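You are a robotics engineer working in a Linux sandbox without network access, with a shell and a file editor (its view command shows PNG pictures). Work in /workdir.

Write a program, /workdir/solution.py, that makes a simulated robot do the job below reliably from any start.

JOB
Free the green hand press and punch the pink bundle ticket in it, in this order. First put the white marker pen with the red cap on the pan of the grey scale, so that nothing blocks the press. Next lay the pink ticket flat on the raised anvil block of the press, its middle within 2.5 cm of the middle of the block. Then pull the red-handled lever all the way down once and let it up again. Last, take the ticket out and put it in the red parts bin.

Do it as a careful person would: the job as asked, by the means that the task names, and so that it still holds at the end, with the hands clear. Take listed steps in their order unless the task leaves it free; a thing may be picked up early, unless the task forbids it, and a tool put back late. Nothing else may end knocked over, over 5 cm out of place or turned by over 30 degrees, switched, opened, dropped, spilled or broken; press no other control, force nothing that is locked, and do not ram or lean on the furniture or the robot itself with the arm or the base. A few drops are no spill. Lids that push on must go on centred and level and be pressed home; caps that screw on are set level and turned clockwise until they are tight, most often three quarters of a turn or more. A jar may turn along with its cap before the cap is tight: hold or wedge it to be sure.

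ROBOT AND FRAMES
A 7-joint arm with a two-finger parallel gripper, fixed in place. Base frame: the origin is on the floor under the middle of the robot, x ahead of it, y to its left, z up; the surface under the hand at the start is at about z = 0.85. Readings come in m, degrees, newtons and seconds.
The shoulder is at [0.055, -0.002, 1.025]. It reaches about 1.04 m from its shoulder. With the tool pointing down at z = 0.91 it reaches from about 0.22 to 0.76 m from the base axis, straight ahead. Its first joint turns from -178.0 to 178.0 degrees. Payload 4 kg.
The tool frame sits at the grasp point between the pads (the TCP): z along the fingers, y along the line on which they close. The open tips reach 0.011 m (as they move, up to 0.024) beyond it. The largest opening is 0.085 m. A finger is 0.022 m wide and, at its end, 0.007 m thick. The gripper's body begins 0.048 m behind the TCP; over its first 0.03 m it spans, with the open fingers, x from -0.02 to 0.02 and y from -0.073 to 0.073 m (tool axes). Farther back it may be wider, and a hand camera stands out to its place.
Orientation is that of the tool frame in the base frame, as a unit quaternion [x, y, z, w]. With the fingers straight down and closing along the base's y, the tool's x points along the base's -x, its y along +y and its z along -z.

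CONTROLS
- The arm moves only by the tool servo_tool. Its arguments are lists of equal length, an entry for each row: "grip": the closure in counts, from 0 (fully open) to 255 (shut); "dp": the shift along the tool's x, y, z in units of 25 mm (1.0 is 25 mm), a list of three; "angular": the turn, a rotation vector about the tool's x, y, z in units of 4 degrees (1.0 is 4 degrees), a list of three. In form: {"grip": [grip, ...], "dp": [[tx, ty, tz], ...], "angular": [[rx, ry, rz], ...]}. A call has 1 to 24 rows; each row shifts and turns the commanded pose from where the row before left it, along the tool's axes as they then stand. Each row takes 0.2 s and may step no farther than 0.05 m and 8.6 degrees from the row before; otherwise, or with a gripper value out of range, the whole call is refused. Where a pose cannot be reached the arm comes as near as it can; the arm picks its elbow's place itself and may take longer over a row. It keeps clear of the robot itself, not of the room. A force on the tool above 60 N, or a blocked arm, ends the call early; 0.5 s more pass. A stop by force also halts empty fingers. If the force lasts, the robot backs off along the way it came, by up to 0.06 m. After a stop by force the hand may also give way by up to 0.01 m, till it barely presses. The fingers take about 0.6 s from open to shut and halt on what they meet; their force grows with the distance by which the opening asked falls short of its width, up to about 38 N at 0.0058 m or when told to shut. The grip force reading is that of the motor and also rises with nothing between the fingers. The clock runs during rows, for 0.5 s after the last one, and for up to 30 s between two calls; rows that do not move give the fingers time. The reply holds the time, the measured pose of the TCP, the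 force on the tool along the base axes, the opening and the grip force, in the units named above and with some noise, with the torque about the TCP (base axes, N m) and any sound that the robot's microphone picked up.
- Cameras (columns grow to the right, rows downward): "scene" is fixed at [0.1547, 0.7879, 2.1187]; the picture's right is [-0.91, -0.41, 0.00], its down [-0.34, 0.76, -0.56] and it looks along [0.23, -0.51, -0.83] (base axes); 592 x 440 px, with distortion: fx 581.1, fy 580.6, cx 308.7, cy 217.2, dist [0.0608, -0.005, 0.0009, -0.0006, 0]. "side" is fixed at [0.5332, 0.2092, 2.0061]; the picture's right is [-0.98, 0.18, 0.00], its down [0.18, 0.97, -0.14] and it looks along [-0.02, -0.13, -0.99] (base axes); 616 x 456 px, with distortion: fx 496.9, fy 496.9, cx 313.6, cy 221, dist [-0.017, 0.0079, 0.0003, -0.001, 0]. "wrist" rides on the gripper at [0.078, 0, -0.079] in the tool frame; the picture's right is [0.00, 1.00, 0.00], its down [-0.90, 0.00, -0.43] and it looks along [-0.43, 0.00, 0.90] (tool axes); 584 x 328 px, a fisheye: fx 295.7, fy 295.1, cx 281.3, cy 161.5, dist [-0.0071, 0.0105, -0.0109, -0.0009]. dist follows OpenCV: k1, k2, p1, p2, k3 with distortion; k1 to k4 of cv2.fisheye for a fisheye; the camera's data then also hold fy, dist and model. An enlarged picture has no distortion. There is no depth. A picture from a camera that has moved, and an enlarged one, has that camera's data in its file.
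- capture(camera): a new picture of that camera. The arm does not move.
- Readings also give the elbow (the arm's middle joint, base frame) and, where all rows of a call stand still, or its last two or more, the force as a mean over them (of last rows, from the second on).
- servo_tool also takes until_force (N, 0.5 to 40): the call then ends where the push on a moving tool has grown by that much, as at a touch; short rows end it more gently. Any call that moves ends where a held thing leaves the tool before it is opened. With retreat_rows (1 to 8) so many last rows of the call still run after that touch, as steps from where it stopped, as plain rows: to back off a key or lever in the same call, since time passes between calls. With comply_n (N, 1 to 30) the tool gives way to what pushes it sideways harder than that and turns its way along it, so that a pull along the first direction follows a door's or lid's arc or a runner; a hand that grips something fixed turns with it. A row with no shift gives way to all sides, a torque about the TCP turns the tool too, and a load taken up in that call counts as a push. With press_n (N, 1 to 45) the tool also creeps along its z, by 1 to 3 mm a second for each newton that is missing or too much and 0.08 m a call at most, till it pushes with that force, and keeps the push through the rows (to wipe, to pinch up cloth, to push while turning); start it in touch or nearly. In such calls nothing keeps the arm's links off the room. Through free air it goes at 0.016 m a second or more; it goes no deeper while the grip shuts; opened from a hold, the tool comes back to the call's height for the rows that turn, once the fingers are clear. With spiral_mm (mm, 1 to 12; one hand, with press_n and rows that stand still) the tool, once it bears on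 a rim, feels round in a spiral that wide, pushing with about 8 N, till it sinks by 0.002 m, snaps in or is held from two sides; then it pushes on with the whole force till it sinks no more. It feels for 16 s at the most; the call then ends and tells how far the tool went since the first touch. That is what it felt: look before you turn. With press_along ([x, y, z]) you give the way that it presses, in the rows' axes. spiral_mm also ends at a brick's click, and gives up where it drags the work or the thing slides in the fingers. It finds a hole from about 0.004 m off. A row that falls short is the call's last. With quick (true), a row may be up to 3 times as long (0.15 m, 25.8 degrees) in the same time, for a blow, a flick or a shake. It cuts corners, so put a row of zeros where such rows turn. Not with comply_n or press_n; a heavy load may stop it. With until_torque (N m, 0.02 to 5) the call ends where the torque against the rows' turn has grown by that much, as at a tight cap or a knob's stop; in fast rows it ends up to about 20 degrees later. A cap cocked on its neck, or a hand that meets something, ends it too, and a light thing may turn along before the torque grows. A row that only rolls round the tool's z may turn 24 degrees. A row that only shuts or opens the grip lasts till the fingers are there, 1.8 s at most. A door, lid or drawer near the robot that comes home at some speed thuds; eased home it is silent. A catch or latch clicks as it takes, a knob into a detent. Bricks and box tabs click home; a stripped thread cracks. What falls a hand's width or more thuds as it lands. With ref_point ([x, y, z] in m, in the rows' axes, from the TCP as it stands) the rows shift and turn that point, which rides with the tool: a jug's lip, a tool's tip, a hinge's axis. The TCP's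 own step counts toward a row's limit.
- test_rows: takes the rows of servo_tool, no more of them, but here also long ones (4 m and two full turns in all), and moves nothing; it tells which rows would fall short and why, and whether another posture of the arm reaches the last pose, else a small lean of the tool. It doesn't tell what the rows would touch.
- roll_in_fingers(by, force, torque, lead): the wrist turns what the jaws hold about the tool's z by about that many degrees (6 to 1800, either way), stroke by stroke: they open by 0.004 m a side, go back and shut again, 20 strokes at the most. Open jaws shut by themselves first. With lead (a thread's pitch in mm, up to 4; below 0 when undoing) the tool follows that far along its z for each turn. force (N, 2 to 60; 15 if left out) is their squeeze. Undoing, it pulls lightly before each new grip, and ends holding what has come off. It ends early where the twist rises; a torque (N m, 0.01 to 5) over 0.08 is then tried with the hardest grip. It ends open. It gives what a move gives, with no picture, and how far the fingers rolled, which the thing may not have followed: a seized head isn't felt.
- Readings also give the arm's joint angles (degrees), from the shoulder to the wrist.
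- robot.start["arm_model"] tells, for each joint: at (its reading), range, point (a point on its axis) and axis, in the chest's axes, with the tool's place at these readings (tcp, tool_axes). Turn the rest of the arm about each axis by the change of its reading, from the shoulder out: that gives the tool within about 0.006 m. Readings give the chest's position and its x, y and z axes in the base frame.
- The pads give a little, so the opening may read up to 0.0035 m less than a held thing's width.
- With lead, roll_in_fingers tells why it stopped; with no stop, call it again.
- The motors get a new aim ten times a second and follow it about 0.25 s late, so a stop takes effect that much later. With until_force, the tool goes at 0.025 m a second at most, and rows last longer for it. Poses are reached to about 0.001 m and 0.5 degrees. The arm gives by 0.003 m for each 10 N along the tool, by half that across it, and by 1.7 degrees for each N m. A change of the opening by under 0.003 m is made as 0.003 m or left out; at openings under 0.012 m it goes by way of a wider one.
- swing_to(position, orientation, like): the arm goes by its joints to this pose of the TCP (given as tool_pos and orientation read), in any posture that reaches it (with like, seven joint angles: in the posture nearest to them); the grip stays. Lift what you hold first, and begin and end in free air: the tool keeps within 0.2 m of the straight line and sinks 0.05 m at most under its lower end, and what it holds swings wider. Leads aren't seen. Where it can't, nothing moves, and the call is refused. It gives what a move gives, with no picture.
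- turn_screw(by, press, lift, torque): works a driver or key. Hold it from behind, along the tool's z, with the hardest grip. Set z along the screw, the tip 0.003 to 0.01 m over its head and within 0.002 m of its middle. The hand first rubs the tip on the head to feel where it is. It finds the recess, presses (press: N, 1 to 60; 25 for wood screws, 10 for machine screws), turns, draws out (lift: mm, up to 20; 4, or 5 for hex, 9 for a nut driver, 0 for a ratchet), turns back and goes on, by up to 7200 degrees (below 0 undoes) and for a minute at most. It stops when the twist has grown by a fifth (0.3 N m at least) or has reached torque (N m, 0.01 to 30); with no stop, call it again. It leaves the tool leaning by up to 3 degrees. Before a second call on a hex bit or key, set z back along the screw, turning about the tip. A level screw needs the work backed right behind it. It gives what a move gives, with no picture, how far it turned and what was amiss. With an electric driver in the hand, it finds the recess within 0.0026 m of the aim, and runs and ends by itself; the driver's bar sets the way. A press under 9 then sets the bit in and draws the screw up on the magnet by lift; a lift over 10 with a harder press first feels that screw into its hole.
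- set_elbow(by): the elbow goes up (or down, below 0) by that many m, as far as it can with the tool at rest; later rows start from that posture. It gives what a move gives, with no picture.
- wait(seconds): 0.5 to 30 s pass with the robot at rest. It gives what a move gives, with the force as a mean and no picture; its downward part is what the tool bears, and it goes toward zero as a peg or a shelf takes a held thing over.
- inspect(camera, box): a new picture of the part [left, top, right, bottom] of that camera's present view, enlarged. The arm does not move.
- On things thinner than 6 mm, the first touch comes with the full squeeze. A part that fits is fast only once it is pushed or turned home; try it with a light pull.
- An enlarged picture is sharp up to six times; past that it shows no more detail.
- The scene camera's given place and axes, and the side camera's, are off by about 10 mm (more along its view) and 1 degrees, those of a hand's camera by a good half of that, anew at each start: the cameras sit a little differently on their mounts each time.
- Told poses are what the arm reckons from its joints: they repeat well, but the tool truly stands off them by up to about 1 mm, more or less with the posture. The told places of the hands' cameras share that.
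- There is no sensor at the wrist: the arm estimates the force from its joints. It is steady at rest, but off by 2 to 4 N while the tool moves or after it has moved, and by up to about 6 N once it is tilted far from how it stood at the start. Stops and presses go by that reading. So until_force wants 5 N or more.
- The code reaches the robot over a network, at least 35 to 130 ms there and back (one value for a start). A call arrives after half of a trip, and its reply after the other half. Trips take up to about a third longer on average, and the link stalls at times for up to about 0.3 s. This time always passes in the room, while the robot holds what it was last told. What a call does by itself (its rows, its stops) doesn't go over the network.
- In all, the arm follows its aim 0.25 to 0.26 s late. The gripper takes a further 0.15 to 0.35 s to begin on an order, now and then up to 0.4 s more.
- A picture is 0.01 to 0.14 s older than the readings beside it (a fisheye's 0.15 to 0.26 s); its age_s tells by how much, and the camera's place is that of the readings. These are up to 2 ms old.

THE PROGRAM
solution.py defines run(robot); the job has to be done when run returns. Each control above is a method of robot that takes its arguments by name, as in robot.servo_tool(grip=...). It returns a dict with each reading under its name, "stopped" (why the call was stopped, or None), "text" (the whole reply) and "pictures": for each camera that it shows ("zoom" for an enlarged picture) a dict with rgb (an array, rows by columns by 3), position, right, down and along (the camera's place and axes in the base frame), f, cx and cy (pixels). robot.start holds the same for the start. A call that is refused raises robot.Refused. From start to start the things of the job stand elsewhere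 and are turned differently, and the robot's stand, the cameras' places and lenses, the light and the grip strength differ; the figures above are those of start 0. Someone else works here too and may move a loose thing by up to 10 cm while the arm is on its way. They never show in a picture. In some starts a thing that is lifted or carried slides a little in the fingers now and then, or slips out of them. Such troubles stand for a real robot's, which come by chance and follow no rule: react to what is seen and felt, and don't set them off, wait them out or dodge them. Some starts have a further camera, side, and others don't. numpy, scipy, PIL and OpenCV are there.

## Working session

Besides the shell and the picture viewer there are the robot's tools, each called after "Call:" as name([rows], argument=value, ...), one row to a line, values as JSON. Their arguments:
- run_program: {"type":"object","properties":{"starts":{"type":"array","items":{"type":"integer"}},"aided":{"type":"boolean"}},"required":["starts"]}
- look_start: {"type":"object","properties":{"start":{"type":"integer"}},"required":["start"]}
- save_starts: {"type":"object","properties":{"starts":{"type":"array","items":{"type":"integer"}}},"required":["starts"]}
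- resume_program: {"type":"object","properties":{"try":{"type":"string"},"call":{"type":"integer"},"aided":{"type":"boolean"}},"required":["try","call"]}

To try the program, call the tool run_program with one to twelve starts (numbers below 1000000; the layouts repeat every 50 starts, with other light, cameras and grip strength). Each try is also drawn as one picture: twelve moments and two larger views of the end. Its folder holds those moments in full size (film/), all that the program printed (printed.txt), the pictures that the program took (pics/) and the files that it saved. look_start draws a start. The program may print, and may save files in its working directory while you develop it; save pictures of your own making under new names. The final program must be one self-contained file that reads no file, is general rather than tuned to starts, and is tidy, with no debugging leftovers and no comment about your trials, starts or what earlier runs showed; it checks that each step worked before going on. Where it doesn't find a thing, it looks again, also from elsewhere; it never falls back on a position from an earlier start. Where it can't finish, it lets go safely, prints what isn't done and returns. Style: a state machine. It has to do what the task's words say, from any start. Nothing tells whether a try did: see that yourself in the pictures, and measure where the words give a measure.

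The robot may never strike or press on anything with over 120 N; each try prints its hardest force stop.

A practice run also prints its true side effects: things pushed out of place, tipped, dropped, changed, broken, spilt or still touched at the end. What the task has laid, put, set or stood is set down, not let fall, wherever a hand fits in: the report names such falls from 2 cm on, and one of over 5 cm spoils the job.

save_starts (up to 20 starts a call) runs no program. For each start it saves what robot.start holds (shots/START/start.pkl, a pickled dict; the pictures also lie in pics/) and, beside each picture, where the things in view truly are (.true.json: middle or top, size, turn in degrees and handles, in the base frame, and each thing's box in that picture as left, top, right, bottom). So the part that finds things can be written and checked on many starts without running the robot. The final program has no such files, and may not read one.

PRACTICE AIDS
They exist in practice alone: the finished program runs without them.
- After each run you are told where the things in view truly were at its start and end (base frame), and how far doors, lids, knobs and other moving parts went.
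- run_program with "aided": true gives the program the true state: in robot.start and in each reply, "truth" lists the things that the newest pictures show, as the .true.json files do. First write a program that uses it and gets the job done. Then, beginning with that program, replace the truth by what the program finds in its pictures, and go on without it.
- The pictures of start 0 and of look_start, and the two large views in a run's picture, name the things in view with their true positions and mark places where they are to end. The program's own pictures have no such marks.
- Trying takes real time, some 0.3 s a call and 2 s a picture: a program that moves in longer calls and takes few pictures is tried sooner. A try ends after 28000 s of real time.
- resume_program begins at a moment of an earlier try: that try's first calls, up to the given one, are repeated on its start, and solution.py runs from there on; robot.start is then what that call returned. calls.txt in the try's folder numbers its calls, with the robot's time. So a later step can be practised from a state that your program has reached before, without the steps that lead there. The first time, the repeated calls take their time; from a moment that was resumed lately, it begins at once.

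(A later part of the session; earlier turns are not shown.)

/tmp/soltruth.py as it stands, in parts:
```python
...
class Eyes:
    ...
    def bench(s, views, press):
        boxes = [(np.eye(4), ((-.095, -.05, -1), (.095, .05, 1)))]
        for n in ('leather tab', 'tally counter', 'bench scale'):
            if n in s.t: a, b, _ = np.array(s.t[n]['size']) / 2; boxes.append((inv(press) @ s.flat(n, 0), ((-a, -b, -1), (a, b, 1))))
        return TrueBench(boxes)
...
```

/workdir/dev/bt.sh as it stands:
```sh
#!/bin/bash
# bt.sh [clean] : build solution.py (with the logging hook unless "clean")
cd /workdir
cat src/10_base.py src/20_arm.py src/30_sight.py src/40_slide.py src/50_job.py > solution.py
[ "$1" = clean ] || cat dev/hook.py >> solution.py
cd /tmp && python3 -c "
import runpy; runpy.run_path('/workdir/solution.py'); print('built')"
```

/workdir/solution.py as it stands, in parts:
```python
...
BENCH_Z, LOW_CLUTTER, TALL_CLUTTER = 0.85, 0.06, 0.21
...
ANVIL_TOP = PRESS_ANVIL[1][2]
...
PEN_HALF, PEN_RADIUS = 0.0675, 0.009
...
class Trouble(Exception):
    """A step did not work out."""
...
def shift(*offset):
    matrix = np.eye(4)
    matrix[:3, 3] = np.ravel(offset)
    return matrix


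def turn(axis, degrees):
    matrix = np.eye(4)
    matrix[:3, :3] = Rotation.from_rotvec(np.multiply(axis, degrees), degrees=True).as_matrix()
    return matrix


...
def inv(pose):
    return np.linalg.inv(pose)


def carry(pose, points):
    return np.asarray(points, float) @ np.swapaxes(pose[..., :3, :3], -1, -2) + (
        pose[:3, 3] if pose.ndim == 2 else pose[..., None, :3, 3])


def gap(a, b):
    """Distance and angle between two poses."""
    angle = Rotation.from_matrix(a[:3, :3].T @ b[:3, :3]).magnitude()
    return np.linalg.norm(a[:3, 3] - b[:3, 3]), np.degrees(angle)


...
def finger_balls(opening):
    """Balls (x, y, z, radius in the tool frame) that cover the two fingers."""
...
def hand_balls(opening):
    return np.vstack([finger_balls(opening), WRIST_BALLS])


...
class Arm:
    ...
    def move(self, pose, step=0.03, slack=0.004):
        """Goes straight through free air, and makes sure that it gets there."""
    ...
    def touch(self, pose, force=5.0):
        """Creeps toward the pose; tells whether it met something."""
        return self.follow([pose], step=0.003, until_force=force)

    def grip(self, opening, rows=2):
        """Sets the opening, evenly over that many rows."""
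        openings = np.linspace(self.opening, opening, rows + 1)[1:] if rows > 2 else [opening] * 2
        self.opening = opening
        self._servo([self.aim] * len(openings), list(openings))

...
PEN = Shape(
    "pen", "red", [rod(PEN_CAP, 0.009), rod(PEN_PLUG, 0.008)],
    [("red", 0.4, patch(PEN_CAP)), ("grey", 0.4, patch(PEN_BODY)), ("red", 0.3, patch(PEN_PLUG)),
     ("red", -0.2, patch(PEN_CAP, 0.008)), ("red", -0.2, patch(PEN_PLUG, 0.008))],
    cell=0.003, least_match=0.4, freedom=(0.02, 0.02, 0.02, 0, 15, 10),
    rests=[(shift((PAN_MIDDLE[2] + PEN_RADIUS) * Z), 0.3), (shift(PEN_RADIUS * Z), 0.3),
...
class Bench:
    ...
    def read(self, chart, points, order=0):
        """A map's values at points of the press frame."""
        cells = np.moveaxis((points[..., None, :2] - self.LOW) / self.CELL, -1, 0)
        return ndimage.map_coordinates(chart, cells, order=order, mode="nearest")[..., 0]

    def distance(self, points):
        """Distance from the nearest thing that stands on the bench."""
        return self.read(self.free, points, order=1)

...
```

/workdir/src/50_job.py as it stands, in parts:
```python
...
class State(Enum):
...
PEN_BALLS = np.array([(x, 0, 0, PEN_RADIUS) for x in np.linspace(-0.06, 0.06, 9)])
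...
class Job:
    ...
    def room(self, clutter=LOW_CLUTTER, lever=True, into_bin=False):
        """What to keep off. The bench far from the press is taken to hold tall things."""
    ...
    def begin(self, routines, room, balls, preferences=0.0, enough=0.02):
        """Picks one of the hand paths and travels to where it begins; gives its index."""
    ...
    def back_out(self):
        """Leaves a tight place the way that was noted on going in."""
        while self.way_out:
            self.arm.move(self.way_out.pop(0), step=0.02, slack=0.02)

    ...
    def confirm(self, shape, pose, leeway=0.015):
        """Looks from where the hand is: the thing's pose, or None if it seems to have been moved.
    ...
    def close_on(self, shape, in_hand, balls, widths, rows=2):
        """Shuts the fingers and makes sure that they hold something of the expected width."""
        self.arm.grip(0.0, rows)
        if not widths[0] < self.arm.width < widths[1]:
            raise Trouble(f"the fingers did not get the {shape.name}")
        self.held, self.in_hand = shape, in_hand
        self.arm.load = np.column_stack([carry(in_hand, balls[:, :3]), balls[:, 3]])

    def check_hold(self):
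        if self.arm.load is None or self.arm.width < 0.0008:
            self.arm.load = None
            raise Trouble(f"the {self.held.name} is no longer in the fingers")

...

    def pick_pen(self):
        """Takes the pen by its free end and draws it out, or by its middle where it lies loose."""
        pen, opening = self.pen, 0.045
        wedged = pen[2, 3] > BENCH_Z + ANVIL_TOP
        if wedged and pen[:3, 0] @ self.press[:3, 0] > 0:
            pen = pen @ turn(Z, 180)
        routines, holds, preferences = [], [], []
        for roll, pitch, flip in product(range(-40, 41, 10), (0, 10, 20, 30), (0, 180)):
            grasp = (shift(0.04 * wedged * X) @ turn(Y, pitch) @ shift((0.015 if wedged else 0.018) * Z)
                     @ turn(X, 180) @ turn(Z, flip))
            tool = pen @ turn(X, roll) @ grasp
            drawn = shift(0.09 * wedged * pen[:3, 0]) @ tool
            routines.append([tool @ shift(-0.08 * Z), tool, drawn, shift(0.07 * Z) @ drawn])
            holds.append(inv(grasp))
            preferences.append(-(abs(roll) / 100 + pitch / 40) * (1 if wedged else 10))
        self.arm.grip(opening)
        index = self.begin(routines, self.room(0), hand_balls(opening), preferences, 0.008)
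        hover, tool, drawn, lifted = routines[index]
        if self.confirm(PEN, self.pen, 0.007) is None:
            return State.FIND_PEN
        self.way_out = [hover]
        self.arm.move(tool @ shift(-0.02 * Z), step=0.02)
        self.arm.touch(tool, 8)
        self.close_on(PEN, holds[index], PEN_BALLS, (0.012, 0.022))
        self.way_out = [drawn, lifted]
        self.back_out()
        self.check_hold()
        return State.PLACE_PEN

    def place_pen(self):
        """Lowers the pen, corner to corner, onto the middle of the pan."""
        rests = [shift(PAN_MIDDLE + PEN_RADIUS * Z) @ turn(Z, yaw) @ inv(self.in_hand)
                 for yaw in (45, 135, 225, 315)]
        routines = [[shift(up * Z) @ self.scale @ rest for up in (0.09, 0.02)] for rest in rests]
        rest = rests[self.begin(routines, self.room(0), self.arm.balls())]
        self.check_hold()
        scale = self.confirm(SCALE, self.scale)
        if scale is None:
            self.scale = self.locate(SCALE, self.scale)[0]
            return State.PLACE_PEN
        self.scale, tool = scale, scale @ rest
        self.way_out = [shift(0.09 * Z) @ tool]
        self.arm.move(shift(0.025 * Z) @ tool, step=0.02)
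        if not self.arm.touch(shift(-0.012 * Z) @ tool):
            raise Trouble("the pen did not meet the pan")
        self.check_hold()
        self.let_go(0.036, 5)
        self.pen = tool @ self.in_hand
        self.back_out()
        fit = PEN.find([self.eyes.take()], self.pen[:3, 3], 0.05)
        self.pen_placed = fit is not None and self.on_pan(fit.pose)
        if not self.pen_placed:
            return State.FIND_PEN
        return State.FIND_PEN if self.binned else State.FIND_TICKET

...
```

```bash
cd /workdir; cp -r src src_w5; python3 - <<'E'
import re
p='src/50_job.py'; s=open(p).read()
a=s.index('    def pick_pen(self):'); b=s.index('    def place_pen(self):')
new='''    def pick_pen(self):
        """Takes the pen by its free end and draws it out, or where there is room if it is loose."""
        pen = self.pen
        wedged = pen[2, 3] > BENCH_Z + ANVIL_TOP
        on_bench = pen[2, 3] < BENCH_Z + 2 * PEN_RADIUS
        if wedged and pen[:3, 0] @ self.press[:3, 0] > 0:
            pen = pen @ turn(Z, 180)
        opening, above, places, fuss = ((0.045, 0.015, [0.04], 1) if wedged else
                                        (0.031, 0.02, np.linspace(-0.05, 0.05, 5), 10))
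        routines, holds, preferences = [], [], []
        for along, roll, pitch, flip in product(places, range(-40, 41, 10), (0, 10, 20, 30),
                                                (0, 180)):
            grasp = (shift(along * X) @ turn(Y, pitch) @ shift(above * Z) @ turn(X, 180)
                     @ turn(Z, flip))
            tool = pen @ turn(X, roll) @ grasp
            drawn = shift(0.09 * wedged * pen[:3, 0]) @ tool
            routines.append([tool @ shift(-0.08 * Z), tool, drawn, shift(0.07 * Z) @ drawn])
            holds.append(inv(grasp))
            tips = carry(inv(self.press) @ tool, finger_balls(opening)[[0, 1, 7, 8], :3])
            cramped = on_bench * max(0.01 - self.bench.distance(tips).min(), 0)
            preferences.append(-fuss * (abs(roll) / 100 + pitch / 40) - 10 * abs(along)
                               - 200 * cramped)
        self.arm.grip(opening)
        index = self.begin(routines, self.room(0), hand_balls(opening), preferences, 0.008)
        hover, tool, drawn, lifted = routines[index]
        if self.confirm(PEN, self.pen, 0.007) is None:
            return State.FIND_PEN
        self.way_out = [hover]
        self.arm.move(tool @ shift(-0.025 * Z), step=0.02)
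        if self.arm.touch(tool, 8) and gap(self.arm.pose, tool)[0] > 0.004:
            raise Trouble("something is in the way of the fingers")
        self.close_on(PEN, holds[index], PEN_BALLS, (0.012, 0.022))
        self.way_out = [drawn, lifted]
        self.back_out()
        self.check_hold()
        return State.PLACE_PEN

'''
s=s[:a]+new+s[b:]
open(p,'w').write(s)
E
python3 - <<'E'
import runpy,os
os.system('cd /workdir; dev/bt.sh clean')
g=runpy.run_path('/workdir/solution.py')
for o in (0.045,0.031,0.017): print(o,g['fingertip'](o))
print(g['finger_balls'](0.031).round(4))
E
```

```text
built
0.045 0.021747119739208273
0.031 0.023524548190949297
0.017 0.024392442380337304
[[-0.007   0.0195  0.0195  0.004 ]
 [ 0.007   0.0195  0.0195  0.004 ]
 [-0.007   0.0205  0.0035  0.005 ]
 [ 0.007   0.0205  0.0035  0.005 ]
 [ 0.      0.0315 -0.0225  0.018 ]
 [ 0.      0.0509 -0.0715  0.018 ]
 [ 0.      0.0412 -0.047   0.018 ]
 [-0.007  -0.0195  0.0195  0.004 ]
 [ 0.007  -0.0195  0.0195  0.004 ]
 [-0.007  -0.0205  0.0035  0.005 ]
 [ 0.007  -0.0205  0.0035  0.005 ]
 [ 0.     -0.0315 -0.0225  0.018 ]
 [ 0.     -0.0509 -0.0715  0.018 ]
 [ 0.     -0.0412 -0.047   0.018 ]]
```

```bash
cd /workdir; python3 - <<'E'
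p='src/50_job.py'; s=open(p).read()
s=s.replace("(0.031, 0.02, np.linspace","(0.031, 0.018, np.linspace")
s=s.replace("cramped = on_bench * max(0.01 - self.bench.distance(tips).min(), 0)","cramped = on_bench * np.clip(0.01 - self.bench.distance(tips).min(), 0, 0.02)")
open(p,'w').write(s)
E
dev/bt.sh; cat dev/pendrops.py >> solution.py
```

```text
built
```

Call:
run_program(starts=[27,38,23,39,5,12], aided=true)

```text
start 27: the program ran to its end; ended at 178 s after 106 calls; force stops 0; side effects: none; picture: runs/023_start27/film.png
truly, at the start (base frame, m): marker pen middle [0.709, -0.102, 0.907], turned -44.0 degrees; bench scale pan top [0.363, -0.264, 0.868], turned -135.0 degrees; bundle ticket middle [0.417, -0.059, 0.851], turned 45.0 degrees; snap press anvil top [0.722, -0.114, 0.89], turned -135.0 degrees; snap press lever middle [0.716, -0.108, 1.046], turned to -55.0 degrees (shut -55.0, open 0.0); packed bin middle [0.482, -0.455, 0.912], turned 45.0 degrees; leather tab middle [0.492, -0.11, 0.852], turned -135.0 degrees; count key middle [0.609, -0.257, 0.897], slid to -0.0 (shut 0.0, open 0.005); tally counter middle [0.591, -0.266, 0.871], turned -135.0 degrees; zero key middle [0.578, -0.287, 0.897], slid to -0.0 (shut 0.0, open 0.005)
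truly, at the end (base frame, m): marker pen middle [0.363, -0.265, 0.876], turned -180.0 degrees; bench scale pan top [0.363, -0.264, 0.868], turned -135.0 degrees; bundle ticket middle [0.417, -0.059, 0.851], turned 45.0 degrees; snap press anvil top [0.722, -0.114, 0.89], turned -135.0 degrees; snap press lever middle [0.716, -0.108, 1.046], turned to -55.0 degrees (shut -55.0, open 0.0); packed bin middle [0.482, -0.455, 0.912], turned 45.0 degrees; bench scale middle [0.351, -0.252, 0.859], turned -135.0 degrees; bench scale tare button middle [0.251, -0.23, 0.869], slid to -0.0 (shut 0.0, open 0.002); leather tab middle [0.484, -0.116, 0.852], turned -134.0 degrees; zero key middle [0.578, -0.287, 0.897], slid to -0.0 (shut 0.0, open 0.005); tally counter middle [0.591, -0.266, 0.871], turned -135.0 degrees; count key middle [0.609, -0.257, 0.897], slid to -0.0 (shut 0.0, open 0.005); poly bag middle [0.148, -0.416, 0.85], its own corners [[0.132, -0.33, 0.85], [0.061, -0.4, 0.851], [0.16, -0.499, 0.85], [0.231, -0.428, 0.85]], 100% lying open; sealer arm middle [0.262, -0.595, 0.985], turned to -16.0 degrees (shut -16.0, open 0.0); bag sealer middle [0.238, -0.619, 0.9], turned -135.0 degrees; parts scoop middle [0.704, -0.407, 0.871], turned -135.0 degrees
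truly, parts that move: snap press lever turns from -55 (shut) to 0 (open) degrees: -55 at the start, -55 to -55 on the way, -55 at the end; count key slides from 0 (shut) to 5 (open) mm: -0 at the start, -0 to -0 on the way, -0 at the end; zero key slides from 0 (shut) to 5 (open) mm: -0 at the start, -0 to -0 on the way, -0 at the end; bench scale tare button slides from 0 (shut) to 2 (open) mm: -0 at the start, -0 to -0 on the way, -0 at the end; sealer arm turns from -16 (shut) to 0 (open) degrees: -16 at the start, -16 to -16 on the way, -16 at the end
PLACE_PEN: deliberate
PICK_PEN: what the hand held slipped out of the fingers
PLACE_PEN: deliberate
PLACE_PEN: deliberate
Not done: the ticket is not punched
Not done: the ticket is not in the bin

start 38: the program ran to its end; ended at 160 s after 92 calls; force stops 0; side effects: none; picture: runs/023_start38/film.png
truly, at the start (base frame, m): marker pen middle [0.638, -0.173, 0.907], turned -44.0 degrees; bench scale pan top [0.293, -0.335, 0.868], turned -135.0 degrees; bundle ticket middle [0.439, 0.018, 0.851], turned 45.0 degrees; snap press anvil top [0.651, -0.185, 0.89], turned -135.0 degrees; snap press lever middle [0.645, -0.178, 1.046], turned to -55.0 degrees (shut -55.0, open 0.0); packed bin middle [0.367, -0.695, 0.912], turned 140.0 degrees; leather tab middle [0.421, -0.181, 0.852], turned -135.0 degrees; bench scale middle [0.28, -0.322, 0.859], turned -135.0 degrees; count key middle [0.538, -0.327, 0.897], slid to -0.0 (shut 0.0, open 0.005)
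truly, at the end (base frame, m): marker pen middle [0.292, -0.333, 0.877], turned -90.0 degrees; bench scale pan top [0.293, -0.335, 0.868], turned -135.0 degrees; bundle ticket middle [0.439, 0.018, 0.851], turned 45.0 degrees; snap press anvil top [0.651, -0.185, 0.89], turned -135.0 degrees; snap press lever middle [0.645, -0.178, 1.046], turned to -55.0 degrees (shut -55.0, open 0.0); packed bin middle [0.367, -0.695, 0.912], turned 140.0 degrees; bench scale middle [0.28, -0.323, 0.859], turned -135.0 degrees; bench scale tare button middle [0.18, -0.3, 0.869], slid to -0.0 (shut 0.0, open 0.002); leather tab middle [0.421, -0.182, 0.852], turned -136.0 degrees; zero key middle [0.508, -0.358, 0.897], slid to -0.0 (shut 0.0, open 0.005); tally counter middle [0.52, -0.337, 0.871], turned -135.0 degrees; count key middle [0.538, -0.327, 0.897], slid to -0.0 (shut 0.0, open 0.005); poly bag middle [0.077, -0.487, 0.85], its own corners [[0.061, -0.4, 0.85], [-0.01, -0.471, 0.851], [0.089, -0.57, 0.85], [0.16, -0.499, 0.85]], 100% lying open; sealer arm middle [0.191, -0.666, 0.985], turned to -16.0 degrees (shut -16.0, open 0.0); parts scoop middle [0.634, -0.478, 0.871], turned -135.0 degrees; bag sealer middle [0.167, -0.69, 0.9], turned -135.0 degrees
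truly, parts that move: snap press lever turns from -55 (shut) to 0 (open) degrees: -55 at the start, -55 to -55 on the way, -55 at the end; count key slides from 0 (shut) to 5 (open) mm: -0 at the start, -0 to -0 on the way, -0 at the end; zero key slides from 0 (shut) to 5 (open) mm: -0 at the start, -0 to -0 on the way, -0 at the end; bench scale tare button slides from 0 (shut) to 2 (open) mm: -0 at the start, -0 to -0 on the way, -0 at the end; sealer arm turns from -16 (shut) to 0 (open) degrees: -16 at the start, -16 to -16 on the way, -16 at the end
PLACE_PEN: deliberate
PLACE_PEN: deliberate
PLACE_PEN: deliberate
Not done: the ticket is not punched
Not done: the ticket is not in the bin

start 23: the program ran to its end; ended at 157 s after 85 calls; force stops 0; side effects: marker was dropped, not set down; picture: runs/023_start23/film.png
truly, at the start (base frame, m): marker pen middle [0.429, -0.473, 0.907], turned -89.0 degrees; bench scale pan top [0.07, -0.344, 0.868], turned 180.0 degrees; bundle ticket middle [0.351, -0.256, 0.851], turned 0.0 degrees; snap press anvil top [0.43, -0.491, 0.89], turned 180.0 degrees; snap press lever middle [0.43, -0.482, 1.046], turned to -55.0 degrees (shut -55.0, open 0.0); packed bin middle [0.039, -0.55, 0.912], turned -94.0 degrees; leather tab middle [0.27, -0.326, 0.852], turned -180.0 degrees
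truly, at the end (base frame, m): marker pen middle [0.071, -0.344, 0.876], turned 136.0 degrees; bench scale pan top [0.07, -0.344, 0.868], turned -180.0 degrees; bundle ticket middle [0.351, -0.256, 0.851], turned 0.0 degrees; snap press anvil top [0.43, -0.491, 0.89], turned 180.0 degrees; snap press lever middle [0.43, -0.482, 1.046], turned to -55.0 degrees (shut -55.0, open 0.0); packed bin middle [0.039, -0.55, 0.912], turned -94.0 degrees; bench scale middle [0.07, -0.326, 0.859], turned -180.0 degrees; bench scale tare button middle [0.015, -0.24, 0.869], slid to -0.0 (shut 0.0, open 0.002); zero key middle [0.206, -0.512, 0.897], slid to -0.0 (shut 0.0, open 0.005); leather tab middle [0.27, -0.326, 0.852], turned 180.0 degrees; tally counter middle [0.23, -0.506, 0.871], turned 180.0 degrees; count key middle [0.249, -0.512, 0.897], slid to -0.0 (shut 0.0, open 0.005); top left drawer unit drawer middle [0.199, -0.413, 0.729], slid to 0.0 (shut 0.0, open 0.475); poly bag middle [-0.19, -0.299, 0.85], its own corners [[-0.14, -0.226, 0.85], [-0.24, -0.226, 0.851], [-0.24, -0.366, 0.85], [-0.14, -0.366, 0.85]], 100% lying open; sealer arm middle [-0.236, -0.506, 0.985], turned to -16.0 degrees (shut -16.0, open 0.0); parts scoop middle [0.21, -0.686, 0.871], turned 180.0 degrees
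truly, parts that move: snap press lever turns from -55 (shut) to 0 (open) degrees: -55 at the start, -55 to -55 on the way, -55 at the end; count key slides from 0 (shut) to 5 (open) mm: -0 at the start, -0 to -0 on the way, -0 at the end; zero key slides from 0 (shut) to 5 (open) mm: -0 at the start, -0 to -0 on the way, -0 at the end; bench scale tare button slides from 0 (shut) to 2 (open) mm: -0 at the start, -0 to -0 on the way, -0 at the end; top left drawer unit drawer slides from 0 (shut) to 475 (open) mm: 0 at the start, 0 to 0 on the way, 0 at the end; sealer arm turns from -16 (shut) to 0 (open) degrees: -16 at the start, -16 to -16 on the way, -16 at the end; second left drawer unit drawer slides from 0 (shut) to 475 (open) mm: 0 at the start, 0 to 0 on the way, 0 at the end
PLACE_PEN: deliberate
PLACE_PEN: deliberate
PLACE_PEN: there is no room for the hand
Not done: the ticket is not punched
Not done: the ticket is not in the bin

start 39: the program ran to its end; ended at 184 s after 108 calls; force stops 0; side effects: none; picture: runs/023_start39/film.png
truly, at the start (base frame, m): marker pen middle [0.523, 0.329, 0.907], turned 1.0 degrees; bench scale pan top [0.394, -0.03, 0.868], turned -90.0 degrees; bundle ticket middle [0.406, 0.343, 0.851], turned 90.0 degrees; snap press anvil top [0.541, 0.33, 0.89], turned -90.0 degrees; snap press lever middle [0.532, 0.33, 1.046], turned to -55.0 degrees (shut -55.0, open 0.0); packed bin middle [0.613, -0.08, 0.912], turned 90.0 degrees; bench scale middle [0.376, -0.03, 0.859], turned -90.0 degrees; bench scale tare button middle [0.29, -0.085, 0.869], slid to -0.0 (shut 0.0, open 0.002); zero key middle [0.562, 0.106, 0.897], slid to -0.0 (shut 0.0, open 0.005); leather tab middle [0.376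, 0.17, 0.852], turned -90.0 degrees; count key middle [0.562, 0.149, 0.897], slid to -0.0 (shut 0.0, open 0.005); tally counter middle [0.556, 0.13, 0.871], turned -90.0 degrees; poly bag middle [0.349, -0.29, 0.85], its own corners [[0.276, -0.24, 0.85], [0.276, -0.34, 0.851], [0.416, -0.34, 0.85], [0.416, -0.24, 0.85]], 100% lying open; sealer arm middle [0.556, -0.336, 0.985], turned to -16.0 degrees (shut -16.0, open 0.0)
truly, at the end (base frame, m): marker pen middle [0.394, -0.029, 0.876], turned -135.0 degrees; bench scale pan top [0.394, -0.03, 0.868], turned -90.0 degrees; bundle ticket middle [0.406, 0.343, 0.851], turned 90.0 degrees; snap press anvil top [0.541, 0.33, 0.89], turned -90.0 degrees; snap press lever middle [0.532, 0.33, 1.046], turned to -55.0 degrees (shut -55.0, open 0.0); packed bin middle [0.613, -0.08, 0.912], turned 90.0 degrees; bench scale middle [0.376, -0.03, 0.859], turned -90.0 degrees; bench scale tare button middle [0.29, -0.085, 0.869], slid to -0.0 (shut 0.0, open 0.002); zero key middle [0.562, 0.106, 0.897], slid to -0.0 (shut 0.0, open 0.005); leather tab middle [0.374, 0.175, 0.852], turned -91.0 degrees; tally counter middle [0.556, 0.13, 0.871], turned -90.0 degrees; count key middle [0.562, 0.149, 0.897], slid to -0.0 (shut 0.0, open 0.005); poly bag middle [0.349, -0.29, 0.85], its own corners [[0.276, -0.24, 0.85], [0.276, -0.34, 0.851], [0.416, -0.34, 0.85], [0.416, -0.24, 0.85]], 100% lying open; sealer arm middle [0.556, -0.336, 0.985], turned to -16.0 degrees (shut -16.0, open 0.0); parts scoop middle [0.736, 0.11, 0.871], turned -90.0 degrees; bag sealer middle [0.556, -0.37, 0.9], turned -90.0 degrees
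truly, parts that move: snap press lever turns from -55 (shut) to 0 (open) degrees: -55 at the start, -55 to -55 on the way, -55 at the end; bench scale tare button slides from 0 (shut) to 2 (open) mm: -0 at the start, -0 to -0 on the way, -0 at the end; zero key slides from 0 (shut) to 5 (open) mm: -0 at the start, -0 to -0 on the way, -0 at the end; count key slides from 0 (shut) to 5 (open) mm: -0 at the start, -0 to -0 on the way, -0 at the end; sealer arm turns from -16 (shut) to 0 (open) degrees: -16 at the start, -16 to -16 on the way, -16 at the end
PLACE_PEN: deliberate
PLACE_PEN: deliberate
PLACE_PEN: deliberate
PICK_PEN: the fingers did not get the pen
Not done: the ticket is not punched
Not done: the ticket is not in the bin

start 5: the program ran to its end; ended at 191 s after 121 calls; force stops 0; side effects: none; picture: runs/023_start5/film.png
truly, at the start (base frame, m): marker pen middle [0.523, 0.329, 0.907], turned 1.0 degrees; bench scale pan top [0.394, -0.03, 0.868], turned -90.0 degrees; bundle ticket middle [0.394, 0.349, 0.851], turned 90.0 degrees; snap press anvil top [0.541, 0.33, 0.89], turned -90.0 degrees; snap press lever middle [0.532, 0.33, 1.046], turned to -55.0 degrees (shut -55.0, open 0.0); packed bin middle [0.65, -0.107, 0.912], turned 89.0 degrees; bench scale middle [0.376, -0.03, 0.859], turned -90.0 degrees; bench scale tare button middle [0.29, -0.085, 0.869], slid to -0.0 (shut 0.0, open 0.002); zero key middle [0.562, 0.106, 0.897], slid to -0.0 (shut 0.0, open 0.005); leather tab middle [0.376, 0.17, 0.852], turned -90.0 degrees; count key middle [0.562, 0.149, 0.897], slid to -0.0 (shut 0.0, open 0.005); tally counter middle [0.556, 0.13, 0.871], turned -90.0 degrees; poly bag middle [0.349, -0.29,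 0.85], its own corners [[0.276, -0.24, 0.85], [0.276, -0.34, 0.851], [0.416, -0.34, 0.85], [0.416, -0.24, 0.85]], 100% lying open; sealer arm middle [0.556, -0.336, 0.985], turned to -16.0 degrees (shut -16.0, open 0.0); top left drawer unit drawer middle [0.463, 0.099, 0.729], slid to 0.0 (shut 0.0, open 0.475)
truly, at the end (base frame, m): marker pen middle [0.394, -0.032, 0.877], turned -44.0 degrees; bench scale pan top [0.394, -0.03, 0.868], turned -90.0 degrees; bundle ticket middle [0.394, 0.349, 0.851], turned 90.0 degrees; snap press anvil top [0.541, 0.33, 0.89], turned -90.0 degrees; snap press lever middle [0.532, 0.33, 1.046], turned to -55.0 degrees (shut -55.0, open 0.0); packed bin middle [0.65, -0.107, 0.912], turned 89.0 degrees; bench scale middle [0.376, -0.03, 0.859], turned -90.0 degrees; bench scale tare button middle [0.29, -0.085, 0.869], slid to -0.0 (shut 0.0, open 0.002); leather tab middle [0.376, 0.171, 0.852], turned -90.0 degrees; zero key middle [0.562, 0.106, 0.897], slid to -0.0 (shut 0.0, open 0.005); tally counter middle [0.556, 0.13, 0.871], turned -90.0 degrees; count key middle [0.562, 0.149, 0.897], slid to -0.0 (shut 0.0, open 0.005); top left drawer unit drawer middle [0.463, 0.099, 0.729], slid to 0.0 (shut 0.0, open 0.475); poly bag middle [0.349, -0.29, 0.85], its own corners [[0.276, -0.24, 0.85], [0.276, -0.34, 0.851], [0.416, -0.34, 0.85], [0.416, -0.24, 0.85]], 100% lying open; sealer arm middle [0.556, -0.336, 0.985], turned to -16.0 degrees (shut -16.0, open 0.0); parts scoop middle [0.736, 0.11, 0.871], turned -90.0 degrees
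truly, parts that move: snap press lever turns from -55 (shut) to 0 (open) degrees: -55 at the start, -55 to -55 on the way, -55 at the end; bench scale tare button slides from 0 (shut) to 2 (open) mm: -0 at the start, -0 to -0 on the way, -0 at the end; zero key slides from 0 (shut) to 5 (open) mm: -0 at the start, -0 to -0 on the way, -0 at the end; count key slides from 0 (shut) to 5 (open) mm: -0 at the start, -0 to -0 on the way, -0 at the end; sealer arm turns from -16 (shut) to 0 (open) degrees: -16 at the start, -16 to -16 on the way, -16 at the end; top left drawer unit drawer slides from 0 (shut) to 475 (open) mm: 0 at the start, 0 to 0 on the way, 0 at the end; second left drawer unit drawer slides from 0 (shut) to 475 (open) mm: 0 at the start, 0 to 0 on the way, 0 at the end; third left drawer unit drawer slides from 0 (shut) to 475 (open) mm: -0 at the start, -0 to -0 on the way, -0 at the end
PLACE_PEN: deliberate
PICK_PEN: what the hand held slipped out of the fingers
PICK_PEN: what the hand held slipped out of the fingers
PLACE_PEN: deliberate
PLACE_PEN: deliberate
Not done: the ticket is not punched
Not done: the ticket is not in the bin

start 12: the program ran to its end; ended at 165 s after 94 calls; force stops 0; side effects: none; picture: runs/023_start12/film.png
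truly, at the start (base frame, m): marker pen middle [0.573, 0.379, 0.907], turned 1.0 degrees; bench scale pan top [0.444, 0.02, 0.868], turned -90.0 degrees; bundle ticket middle [0.343, 0.218, 0.851], turned 90.0 degrees; snap press anvil top [0.591, 0.38, 0.89], turned -90.0 degrees; snap press lever middle [0.582, 0.38, 1.046], turned to -55.0 degrees (shut -55.0, open 0.0); packed bin middle [0.663, -0.03, 0.912], turned 90.0 degrees; bench scale tare button middle [0.34, -0.035, 0.869], slid to -0.0 (shut 0.0, open 0.002); bench scale middle [0.426, 0.02, 0.859], turned -90.0 degrees; poly bag middle [0.399, -0.24, 0.85], its own corners [[0.326, -0.19, 0.85], [0.326, -0.29, 0.851], [0.466, -0.29, 0.85], [0.466, -0.19, 0.85]], 100% lying open; sealer arm middle [0.606, -0.286, 0.985], turned to -16.0 degrees (shut -16.0, open 0.0); leather tab middle [0.426, 0.22, 0.852], turned -90.0 degrees; zero key middle [0.612, 0.156, 0.897], slid to -0.0 (shut 0.0, open 0.005); count key middle [0.612, 0.199, 0.897], slid to -0.0 (shut 0.0, open 0.005); tally counter middle [0.606, 0.18, 0.871], turned -90.0 degrees; poly bag middle [0.399, -0.365, 0.85], its own corners [[0.326, -0.315, 0.85], [0.326, -0.415, 0.851], [0.466, -0.415, 0.85], [0.466, -0.315, 0.85]], 100% lying open; bag sealer middle [0.606, -0.32, 0.9], turned -90.0 degrees
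truly, at the end (base frame, m): marker pen middle [0.443, 0.021, 0.878], turned 135.0 degrees; bench scale pan top [0.444, 0.02, 0.868], turned -90.0 degrees; bundle ticket middle [0.297, 0.247, 0.851], turned 89.0 degrees; snap press anvil top [0.591, 0.38, 0.89], turned -90.0 degrees; snap press lever middle [0.582, 0.38, 1.046], turned to -55.0 degrees (shut -55.0, open 0.0); packed bin middle [0.663, -0.03, 0.912], turned 90.0 degrees; bench scale middle [0.426, 0.02, 0.859], turned -90.0 degrees; bench scale tare button middle [0.34, -0.035, 0.869], slid to -0.0 (shut 0.0, open 0.002); leather tab middle [0.426, 0.219, 0.852], turned -90.0 degrees; zero key middle [0.612, 0.156, 0.897], slid to -0.0 (shut 0.0, open 0.005); tally counter middle [0.606, 0.18, 0.871], turned -90.0 degrees; count key middle [0.612, 0.199, 0.897], slid to -0.0 (shut 0.0, open 0.005); top left drawer unit drawer middle [0.513, 0.149, 0.729], slid to 0.0 (shut 0.0, open 0.475); poly bag middle [0.399, -0.24, 0.85], its own corners [[0.326, -0.19, 0.85], [0.326, -0.29, 0.851], [0.466, -0.29, 0.85], [0.466, -0.19, 0.85]], 100% lying open; sealer arm middle [0.606, -0.286, 0.985], turned to -16.0 degrees (shut -16.0, open 0.0); parts scoop middle [0.786, 0.16, 0.871], turned -90.0 degrees
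truly, parts that move: snap press lever turns from -55 (shut) to 0 (open) degrees: -55 at the start, -55 to -55 on the way, -55 at the end; bench scale tare button slides from 0 (shut) to 2 (open) mm: -0 at the start, -0 to -0 on the way, -0 at the end; sealer arm turns from -16 (shut) to 0 (open) degrees: -16 at the start, -16 to -16 on the way, -16 at the end; zero key slides from 0 (shut) to 5 (open) mm: -0 at the start, -0 to -0 on the way, -0 at the end; count key slides from 0 (shut) to 5 (open) mm: -0 at the start, -0 to -0 on the way, -0 at the end; top left drawer unit drawer slides from 0 (shut) to 475 (open) mm: 0 at the start, 0 to 0 on the way, 0 at the end; second left drawer unit drawer slides from 0 (shut) to 475 (open) mm: 0 at the start, 0 to 0 on the way, 0 at the end; third left drawer unit drawer slides from 0 (shut) to 475 (open) mm: -0 at the start, -0 to -0 on the way, -0 at the end
PLACE_PEN: deliberate
PLACE_PEN: deliberate
PLACE_PEN: deliberate
Not done: the ticket is not punched
Not done: the ticket is not in the bin
```

```bash
cd /workdir; for s in 27 5; do echo == $s; grep -B9 -A6 "TROUBLE pick_pen" runs/023_start$s/log.txt | grep -vE "find (scale|pen)" | cut -c1-150; done; echo == 39;  grep -B7 -A6 "TROUBLE pick_pen" runs/023_start39/log.txt | cut -c1-150; echo == 23; grep -E "TROUBLE|touch|closed|pic|sound" runs/023_start23/log.txt | cut -c1-130 | tail -22
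```

```text
== 27
   fit pen shown 1.0 matched 0.938 at [ -92 -102    9] yaw 171 tilt 0 ERR [-1.4  1.6  0.   0.3]
STATE pick_pen call 38 t 76.8
   begin 41 321 of 360 q [-10  30  -1  83   0  67 -44] cpu 0.4
  pic 42 #51 wrist t 83.6 pen [ -91 -104    9] -10/18 | ticket [-255 -175    1] 89/0
   fit pen shown 0.681 matched 0.633 at [ -92 -104    9] yaw 171 tilt 0 ERR [-0.6 -0.3  0.   0. ]
   touch 44 False left 0.7 F [-0.9  0.2  0.9]
   closed 45 0.017
   stop 47 stopped in row 4: the held thing left the tool; the commanded pose is now the measured one
TROUBLE pick_pen what the hand held slipped out of the fingers
STATE recover call 47 t 91.2
STATE find_pen call 48 t 92.8
   begin 52 4 of 104 q [  2  14   3  91  19  58 -52] cpu 0.2
  pic 53 #63 wrist t 97.8 pen [-123  -99    9] -10/18 | ticket [-255 -175    1] 89/0
== 5
   fit pen shown 1.0 matched 0.924 at [-160 -158    9] yaw 163 tilt 0 ERR [-2.4  0.4 -2.  -0.2]
STATE pick_pen call 44 t 83.2
   begin 47 33 of 360 q [ 24  18   1 102   0  60 -39] cpu 0.4
  pic 48 #57 wrist t 90.5 pen [-157 -159   11] -16/18 | ticket [-146   18    1] 90/0
   fit pen shown 1.0 matched 0.75 at [-160 -160    9] yaw 163 tilt 0 ERR [-2.1 -1.5 -2.  -0.8]
   touch 50 False left 0.5 F [-1.  -0.1  0.9]
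   closed 51 0.02
   stop 53 stopped in row 4: the held thing left the tool; the commanded pose is now the measured one
TROUBLE pick_pen what the hand held slipped out of the fingers
STATE recover call 53 t 97.6
STATE find_pen call 54 t 99.1
   begin 56 4 of 104 q [ 38 -10  -8 115  20  58 -54] cpu 0.2
  pic 57 #67 wrist t 103.0 pen [-152 -158   11] -18/18 | ticket [-146   18    1] 90/0
--
   fit pen shown 1.0 matched 0.861 at [-154 -157    9] yaw 161 tilt 0 ERR [-2.1  0.4 -2.  -0.4]
STATE pick_pen call 60 t 106.0
   begin 62 33 of 360 q [ 30  18   9 102  -3  60 -38] cpu 0.4
  pic 63 #75 wrist t 110.3 pen [-152 -158   11] -18/18 | ticket [-146   18    1] 90/0
   fit pen shown 1.0 matched 0.75 at [-154 -157    9] yaw 161 tilt 0 ERR [-2.   0.  -2.  -0.8]
   touch 65 False left 0.1 F [-1.5  1.8  1.1]
   closed 66 0.02
   stop 68 stopped in row 4: the held thing left the tool; the commanded pose is now the measured one
TROUBLE pick_pen what the hand held slipped out of the fingers
STATE recover call 68 t 117.6
STATE find_pen call 69 t 119.2
   begin 71 4 of 104 q [ 45  -9  -2 115  21  58 -56] cpu 0.2
  pic 72 #85 wrist t 123.0 pen [-146 -159   11] -19/18 | ticket [-146   18    1] 90/0
== 39
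   find pen shown 1.0 matched 0.972 at [-178 -206   10] yaw 26 tilt 1 ERR [-0.6 -1.  -0.3  0. ] cpu 0.2
   fit pen shown 1.0 matched 0.958 at [-178 -206    9] yaw 26 tilt 0 ERR [-0.6 -1.1 -1.   0.2]
STATE pick_pen call 79 t 138.8
   begin 81 104 of 360 q [ 22   6   0 118   0  55   5] cpu 0.5
  pic 82 #98 wrist t 144.2 pen [-178 -207   10] -154/90 | ticket [-135   13    1] 90/0
   fit pen shown 1.0 matched 0.75 at [-177 -207    9] yaw 26 tilt 0 ERR [-0.3  0.2 -1.   0.1]
   touch 84 False left 1.0 F [0.3 0.  0.2]
TROUBLE pick_pen the fingers did not get the pen
STATE recover call 85 t 149.4
STATE find_pen call 88 t 153.3
   begin 90 5 of 104 q [  5 -17   3 118 -19  61  49] cpu 0.2
  pic 91 #108 wrist t 158.2 pen [-129 -229    8] -145/36 | ticket [-135   13    1] 90/0
   find pen shown 1.0 matched 0.861 at [-127 -227   14] yaw 35 tilt 2 ERR [-2.5 -1.1  5.8  0.5] cpu 1.6
   find scale shown 0.738 matched 1.0 at [-165 -359    0] yaw 0 tilt 0 ERR [1.1 1.6 0.  0.6] cpu 0.2
== 23
   closed 33 0.017
TROUBLE deliberate drop at once
  pic 44 #53 wrist t 87.4 pen [-237   64    8] -20/145 | ticket [-235  -79    1] 90/0
  pic 45 #55 scene t 87.4 pen [-237   64    8] -20/145 | ticket [-235  -79    1] 90/0
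  pic 47 #58 wrist t 96.4 pen [-237   64    8] -20/145 | ticket [-235  -79    1] 90/0
  pic 49 #61 wrist t 100.0 pen [-237   64    8] -20/145 | ticket [-235  -79    1] 90/0
STATE pick_pen call 49 t 100.0
  pic 52 #65 wrist t 105.5 pen [-237   64    8] -20/145 | ticket [-235  -79    1] 90/0
   touch 54 False left 0.8 F [-0.4  0.3  0.4]
   closed 55 0.016
TROUBLE deliberate drop at [-136.2 -112.5] 0.12 9
   sound 60 heard: thud
  pic 64 #78 wrist t 123.9 pen [-307 -104    8] 247/54 | ticket [-235  -79    1] 90/0
  pic 66 #81 wrist t 127.0 pen [-307 -104    8] 247/54 | ticket [-235  -79    1] 90/0
  pic 68 #84 wrist t 130.3 pen [-307 -104    8] 247/54 | ticket [-235  -79    1] 90/0
STATE pick_pen call 68 t 130.3
  pic 72 #89 wrist t 138.0 pen [-307 -104    8] 247/54 | ticket [-235  -79    1] 90/0
   touch 74 False left 0.4 F [ 0.2 -0.7 -0.9]
   closed 75 0.016
  pic 80 #98 wrist t 149.5 pen [-149 -361  116] 226/54 hand [-1.3 -0.7 19.5] | ticket [-235  -79    1] 90/0
   touch 82 True left 12.0 F [ 1.3 -0.3  1.4]
  pic 85 #104 wrist t 157.1 pen [-149 -359   26] 226/54 | ticket [-235  -79    1] 90/0
```

```bash
cd /workdir; for d in runs/023*; do echo $d; awk '/^STATE/{s=$2} s=="pick_pen" && /begin/ {printf "  idx %s/%s along#%d ", $3,$5,int($3/72)} s=="pick_pen" && /closed/ {printf "w %s", $3} /TROUBLE pick_pen/{printf " %s", $0} /^STATE (place_pen|recover)/{printf "\n"}' $d/log.txt | grep idx; done; grep -l "slipped" runs/*/log.txt | tr '\n' ' '
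```

```text
runs/023_start12
  idx 22/72 along#0 w 0.017
  idx 176/360 along#2 w 0.017
  idx 176/360 along#2 w 0.016
  idx 104/360 along#1 w 0.018
runs/023_start23
  idx 63/72 along#0 w 0.017
  idx 176/360 along#2 w 0.016
  idx 176/360 along#2 w 0.016
runs/023_start27
  idx 54/72 along#0 w 0.017
  idx 321/360 along#4 w 0.017 TROUBLE pick_pen what the hand held slipped out of the fingers
  idx 249/360 along#3 w 0.017
  idx 33/360 along#0 w 0.018
  idx 177/360 along#2 w 0.017
runs/023_start38
  idx 54/72 along#0 w 0.016
  idx 320/360 along#4 w 0.017
  idx 248/360 along#3 w 0.017
  idx 320/360 along#4 w 0.017
runs/023_start39
  idx 54/72 along#0 w 0.016
  idx 248/360 along#3 w 0.017
  idx 176/360 along#2 w 0.016
  idx 104/360 along#1  TROUBLE pick_pen the fingers did not get the pen
  idx 176/360 along#2 w 0.017
runs/023_start5
  idx 63/72 along#0 w 0.017
  idx 33/360 along#0 w 0.02 TROUBLE pick_pen what the hand held slipped out of the fingers
  idx 33/360 along#0 w 0.02 TROUBLE pick_pen what the hand held slipped out of the fingers
  idx 105/360 along#1 w 0.02
  idx 177/360 along#2 w 0.017
  idx 249/360 along#3 w 0.016
runs/012_start23/log.txt runs/014_start2/log.txt runs/020_start16/log.txt runs/022_start23/log.txt runs/023_start27/log.txt runs/023_start5/log.txt 
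```

```bash
cd /workdir; ls runs/023_start23; grep -h -E "TROUBLE deliberate|sound" runs/023_start{27,38,39,5,12,23}/log.txt; grep -rl "dropped" runs/*/*.txt 2>/dev/null | head; tail -12 runs/023_start23/calls.txt
```

```text
calls.txt
film
film.png
log.txt
pics
printed.txt
shots.txt
solution.py
TROUBLE deliberate drop at [ -94.2 -114.4] 0.09 10
TROUBLE deliberate drop at [-165.4 -180.9] 0.11 17
   sound 65 heard: thud
TROUBLE deliberate drop at [-164.1 -283.9] 0.12 6
TROUBLE deliberate drop at [-130.8 -193.7] 0.14 -18
TROUBLE deliberate drop at [ -50.2 -201.7] 0.14 11
TROUBLE deliberate drop at [-155.7 -189.6] 0.1 19
TROUBLE deliberate drop at [-151.2 -163. ] 0.15 -19
   sound 35 heard: thud
TROUBLE deliberate drop at [-141.4 -283.1] 0.1 -19
TROUBLE deliberate drop at [-156.  -246.7] 0.1 -20
TROUBLE deliberate drop at [-144.6 -158.4] 0.09 1
TROUBLE deliberate drop at [ -93.8 -206.6] 0.14 8
TROUBLE deliberate drop at [-187.3 -146.4] 0.11 11
   sound 100 heard: thud
TROUBLE deliberate drop at [ -77.6 -150.8] 0.1 -4
TROUBLE deliberate drop at [-130.4 -281.1] 0.15 17
   sound 53 heard: thud
TROUBLE deliberate drop at [-116.8   -4.3] 0.14 12
TROUBLE deliberate drop at once
TROUBLE deliberate drop at [-136.2 -112.5] 0.12 9
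   sound 60 heard: thud
74 141.8 s servo_tool
75 143.2 s servo_tool
76 143.9 s servo_tool
77 145.3 s servo_tool
78 147.5 s swing_to
79 149.5 s swing_to
80 149.6 s capture
81 151.0 s servo_tool
82 153.8 s servo_tool
83 155.5 s servo_tool
84 157.1 s servo_tool
85 157.2 s capture
```

View /workdir/runs/023_start23/film.png

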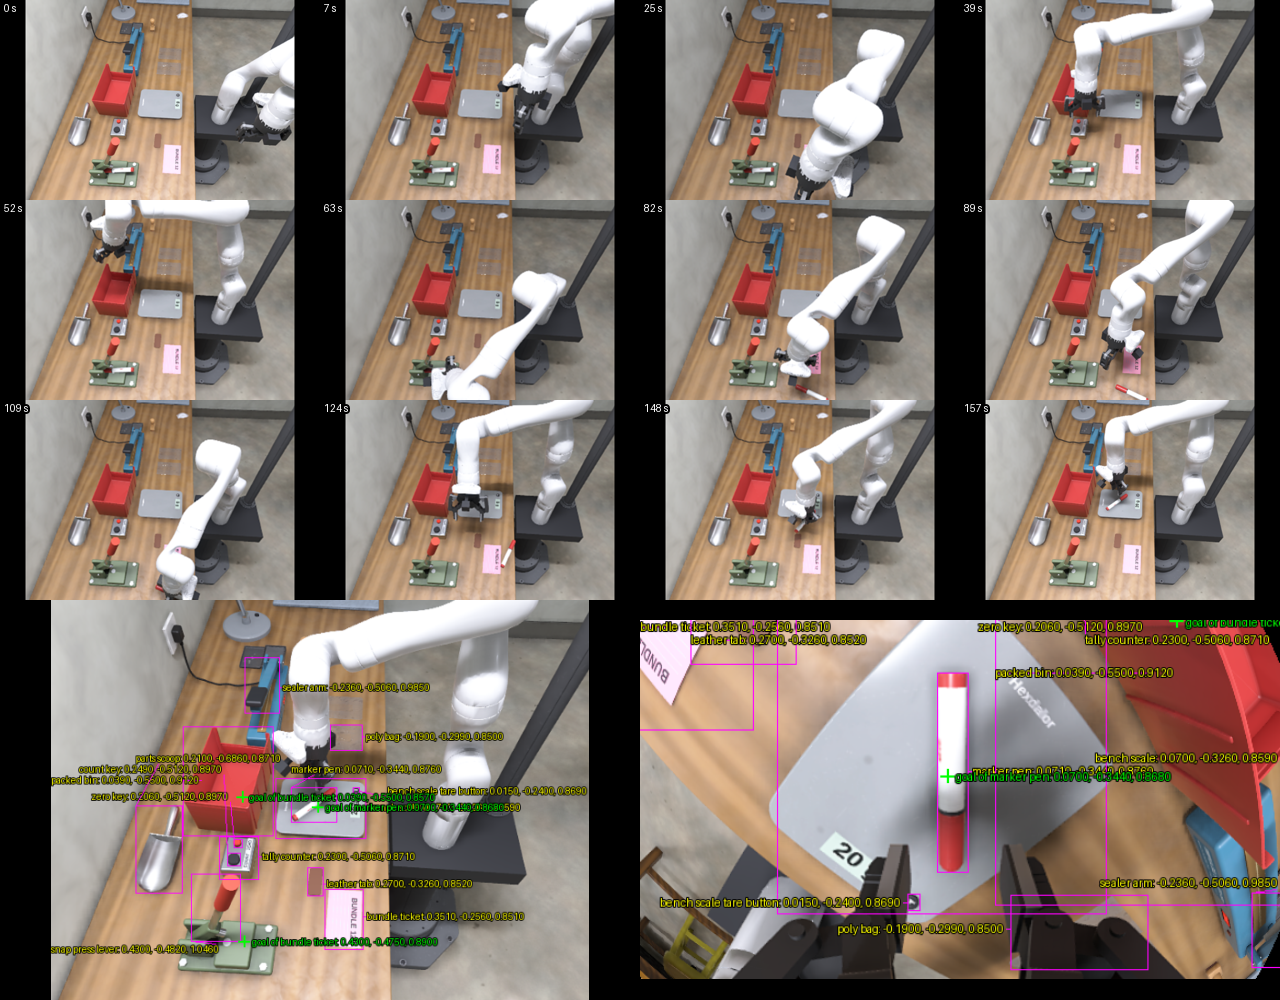

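```bash
cd /workdir; sed -i 's/np.linspace(-0.05, 0.05, 5), 10))/np.linspace(-0.035, 0.035, 5), 10))/' src/50_job.py; dev/bt.sh clean; cat > dev/lint.py <<'E'
import ast,re,sys,collections
src=open('/workdir/solution.py').read(); L=src.split('\n')
for i,l in enumerate(L,1):
    if len(l)>100: print('long',i,len(l),l.strip()[:60])
    if l!=l.rstrip(): print('trail',i)
for m in re.finditer(r'\n\n\n+    ',src): print('blank lines at',src[:m.end()].count('\n')+1)
for m in re.finditer(r'\n\n\n\n',src): print('3 blank at',src[:m.end()].count('\n')+1)
for m in re.finditer(r'[^\n]\n\n?(class |def |# -----)',src):
    n=src[:m.end()].count('\n')+1
    if not L[n-3].startswith('# ---'): print('spacing at',n,L[n-1][:50])
t=ast.parse(src)
loads=collections.Counter(n.id for n in ast.walk(t) if isinstance(n,ast.Name) and isinstance(n.ctx,ast.Load))
attrs=collections.Counter(n.attr for n in ast.walk(t) if isinstance(n,ast.Attribute) and isinstance(n.ctx,ast.Load))
for n in t.body:
    names=[]
    if isinstance(n,(ast.FunctionDef,ast.ClassDef)): names=[n.name]
    elif isinstance(n,ast.Assign): names=[x.id for tg in n.targets for x in ast.walk(tg) if isinstance(x,ast.Name)]
    elif isinstance(n,(ast.Import,ast.ImportFrom)): names=[a.asname or a.name for a in n.names]
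    for k in names:
        if not loads[k]: print('unused',k)
    if isinstance(n,ast.ClassDef):
        for m in n.body:
            if isinstance(m,ast.FunctionDef) and not attrs[m.name] and not m.name.startswith('__') and not attrs[m.name.upper()]: print('unused method',n.name,m.name)
for n in ast.walk(t):
    if isinstance(n,ast.Attribute) and isinstance(n.ctx,ast.Store) and not attrs[n.attr]: print('unused attr',n.attr,n.lineno)
    if isinstance(n,ast.FunctionDef):
        ld={x.id for x in ast.walk(n) if isinstance(x,ast.Name) and isinstance(x.ctx,ast.Load)}
        st={x.id for x in ast.walk(n) if isinstance(x,ast.Name) and isinstance(x.ctx,ast.Store)}|{a.arg for a in n.args.args}
        for k in st-ld-{'_','self'}: print('unused local',n.name,k)
print(len(L),'lines')
E
python3 dev/lint.py
```

```text
built
long 283 101 grip=[round(255 * max(0, 1 - o / FULL_OPENING)) for o in ope
long 443 101 """`casts` gathers the camera's colour cast, as the bench's 
long 564 101 fits += [self.fit(pictures, guess, self.freedom, 4 * self.ce
long 901 101 cell = cell + min(self.MOVES, key=lambda move: self.tolls[mo
long 1092 101 return self.look_at(target, 0.27, (30, 40, 20), (180, 150, 2
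long 1427 103 """Gets one finger under an overhanging end; shutting tips t
long 1441 101 index = self.begin(routines, self.room(0), hand_balls(PINCH_
long 1462 102 ticket = self.pose_at((LAY_PLACE[0], end * LAY_PLACE[1], 0),
long 1525 103 routines.append([hover @ shift(0.04, 0, -0.06) @ turn(Y, 17)
long 1554 103 self.pen, self.ticket = (below, self.ticket) if self.held is
long 1570 103 places = np.array(list(product(np.arange(-0.4, 0, 0.02), np.
blank lines at 925
unused run
1599 lines
```

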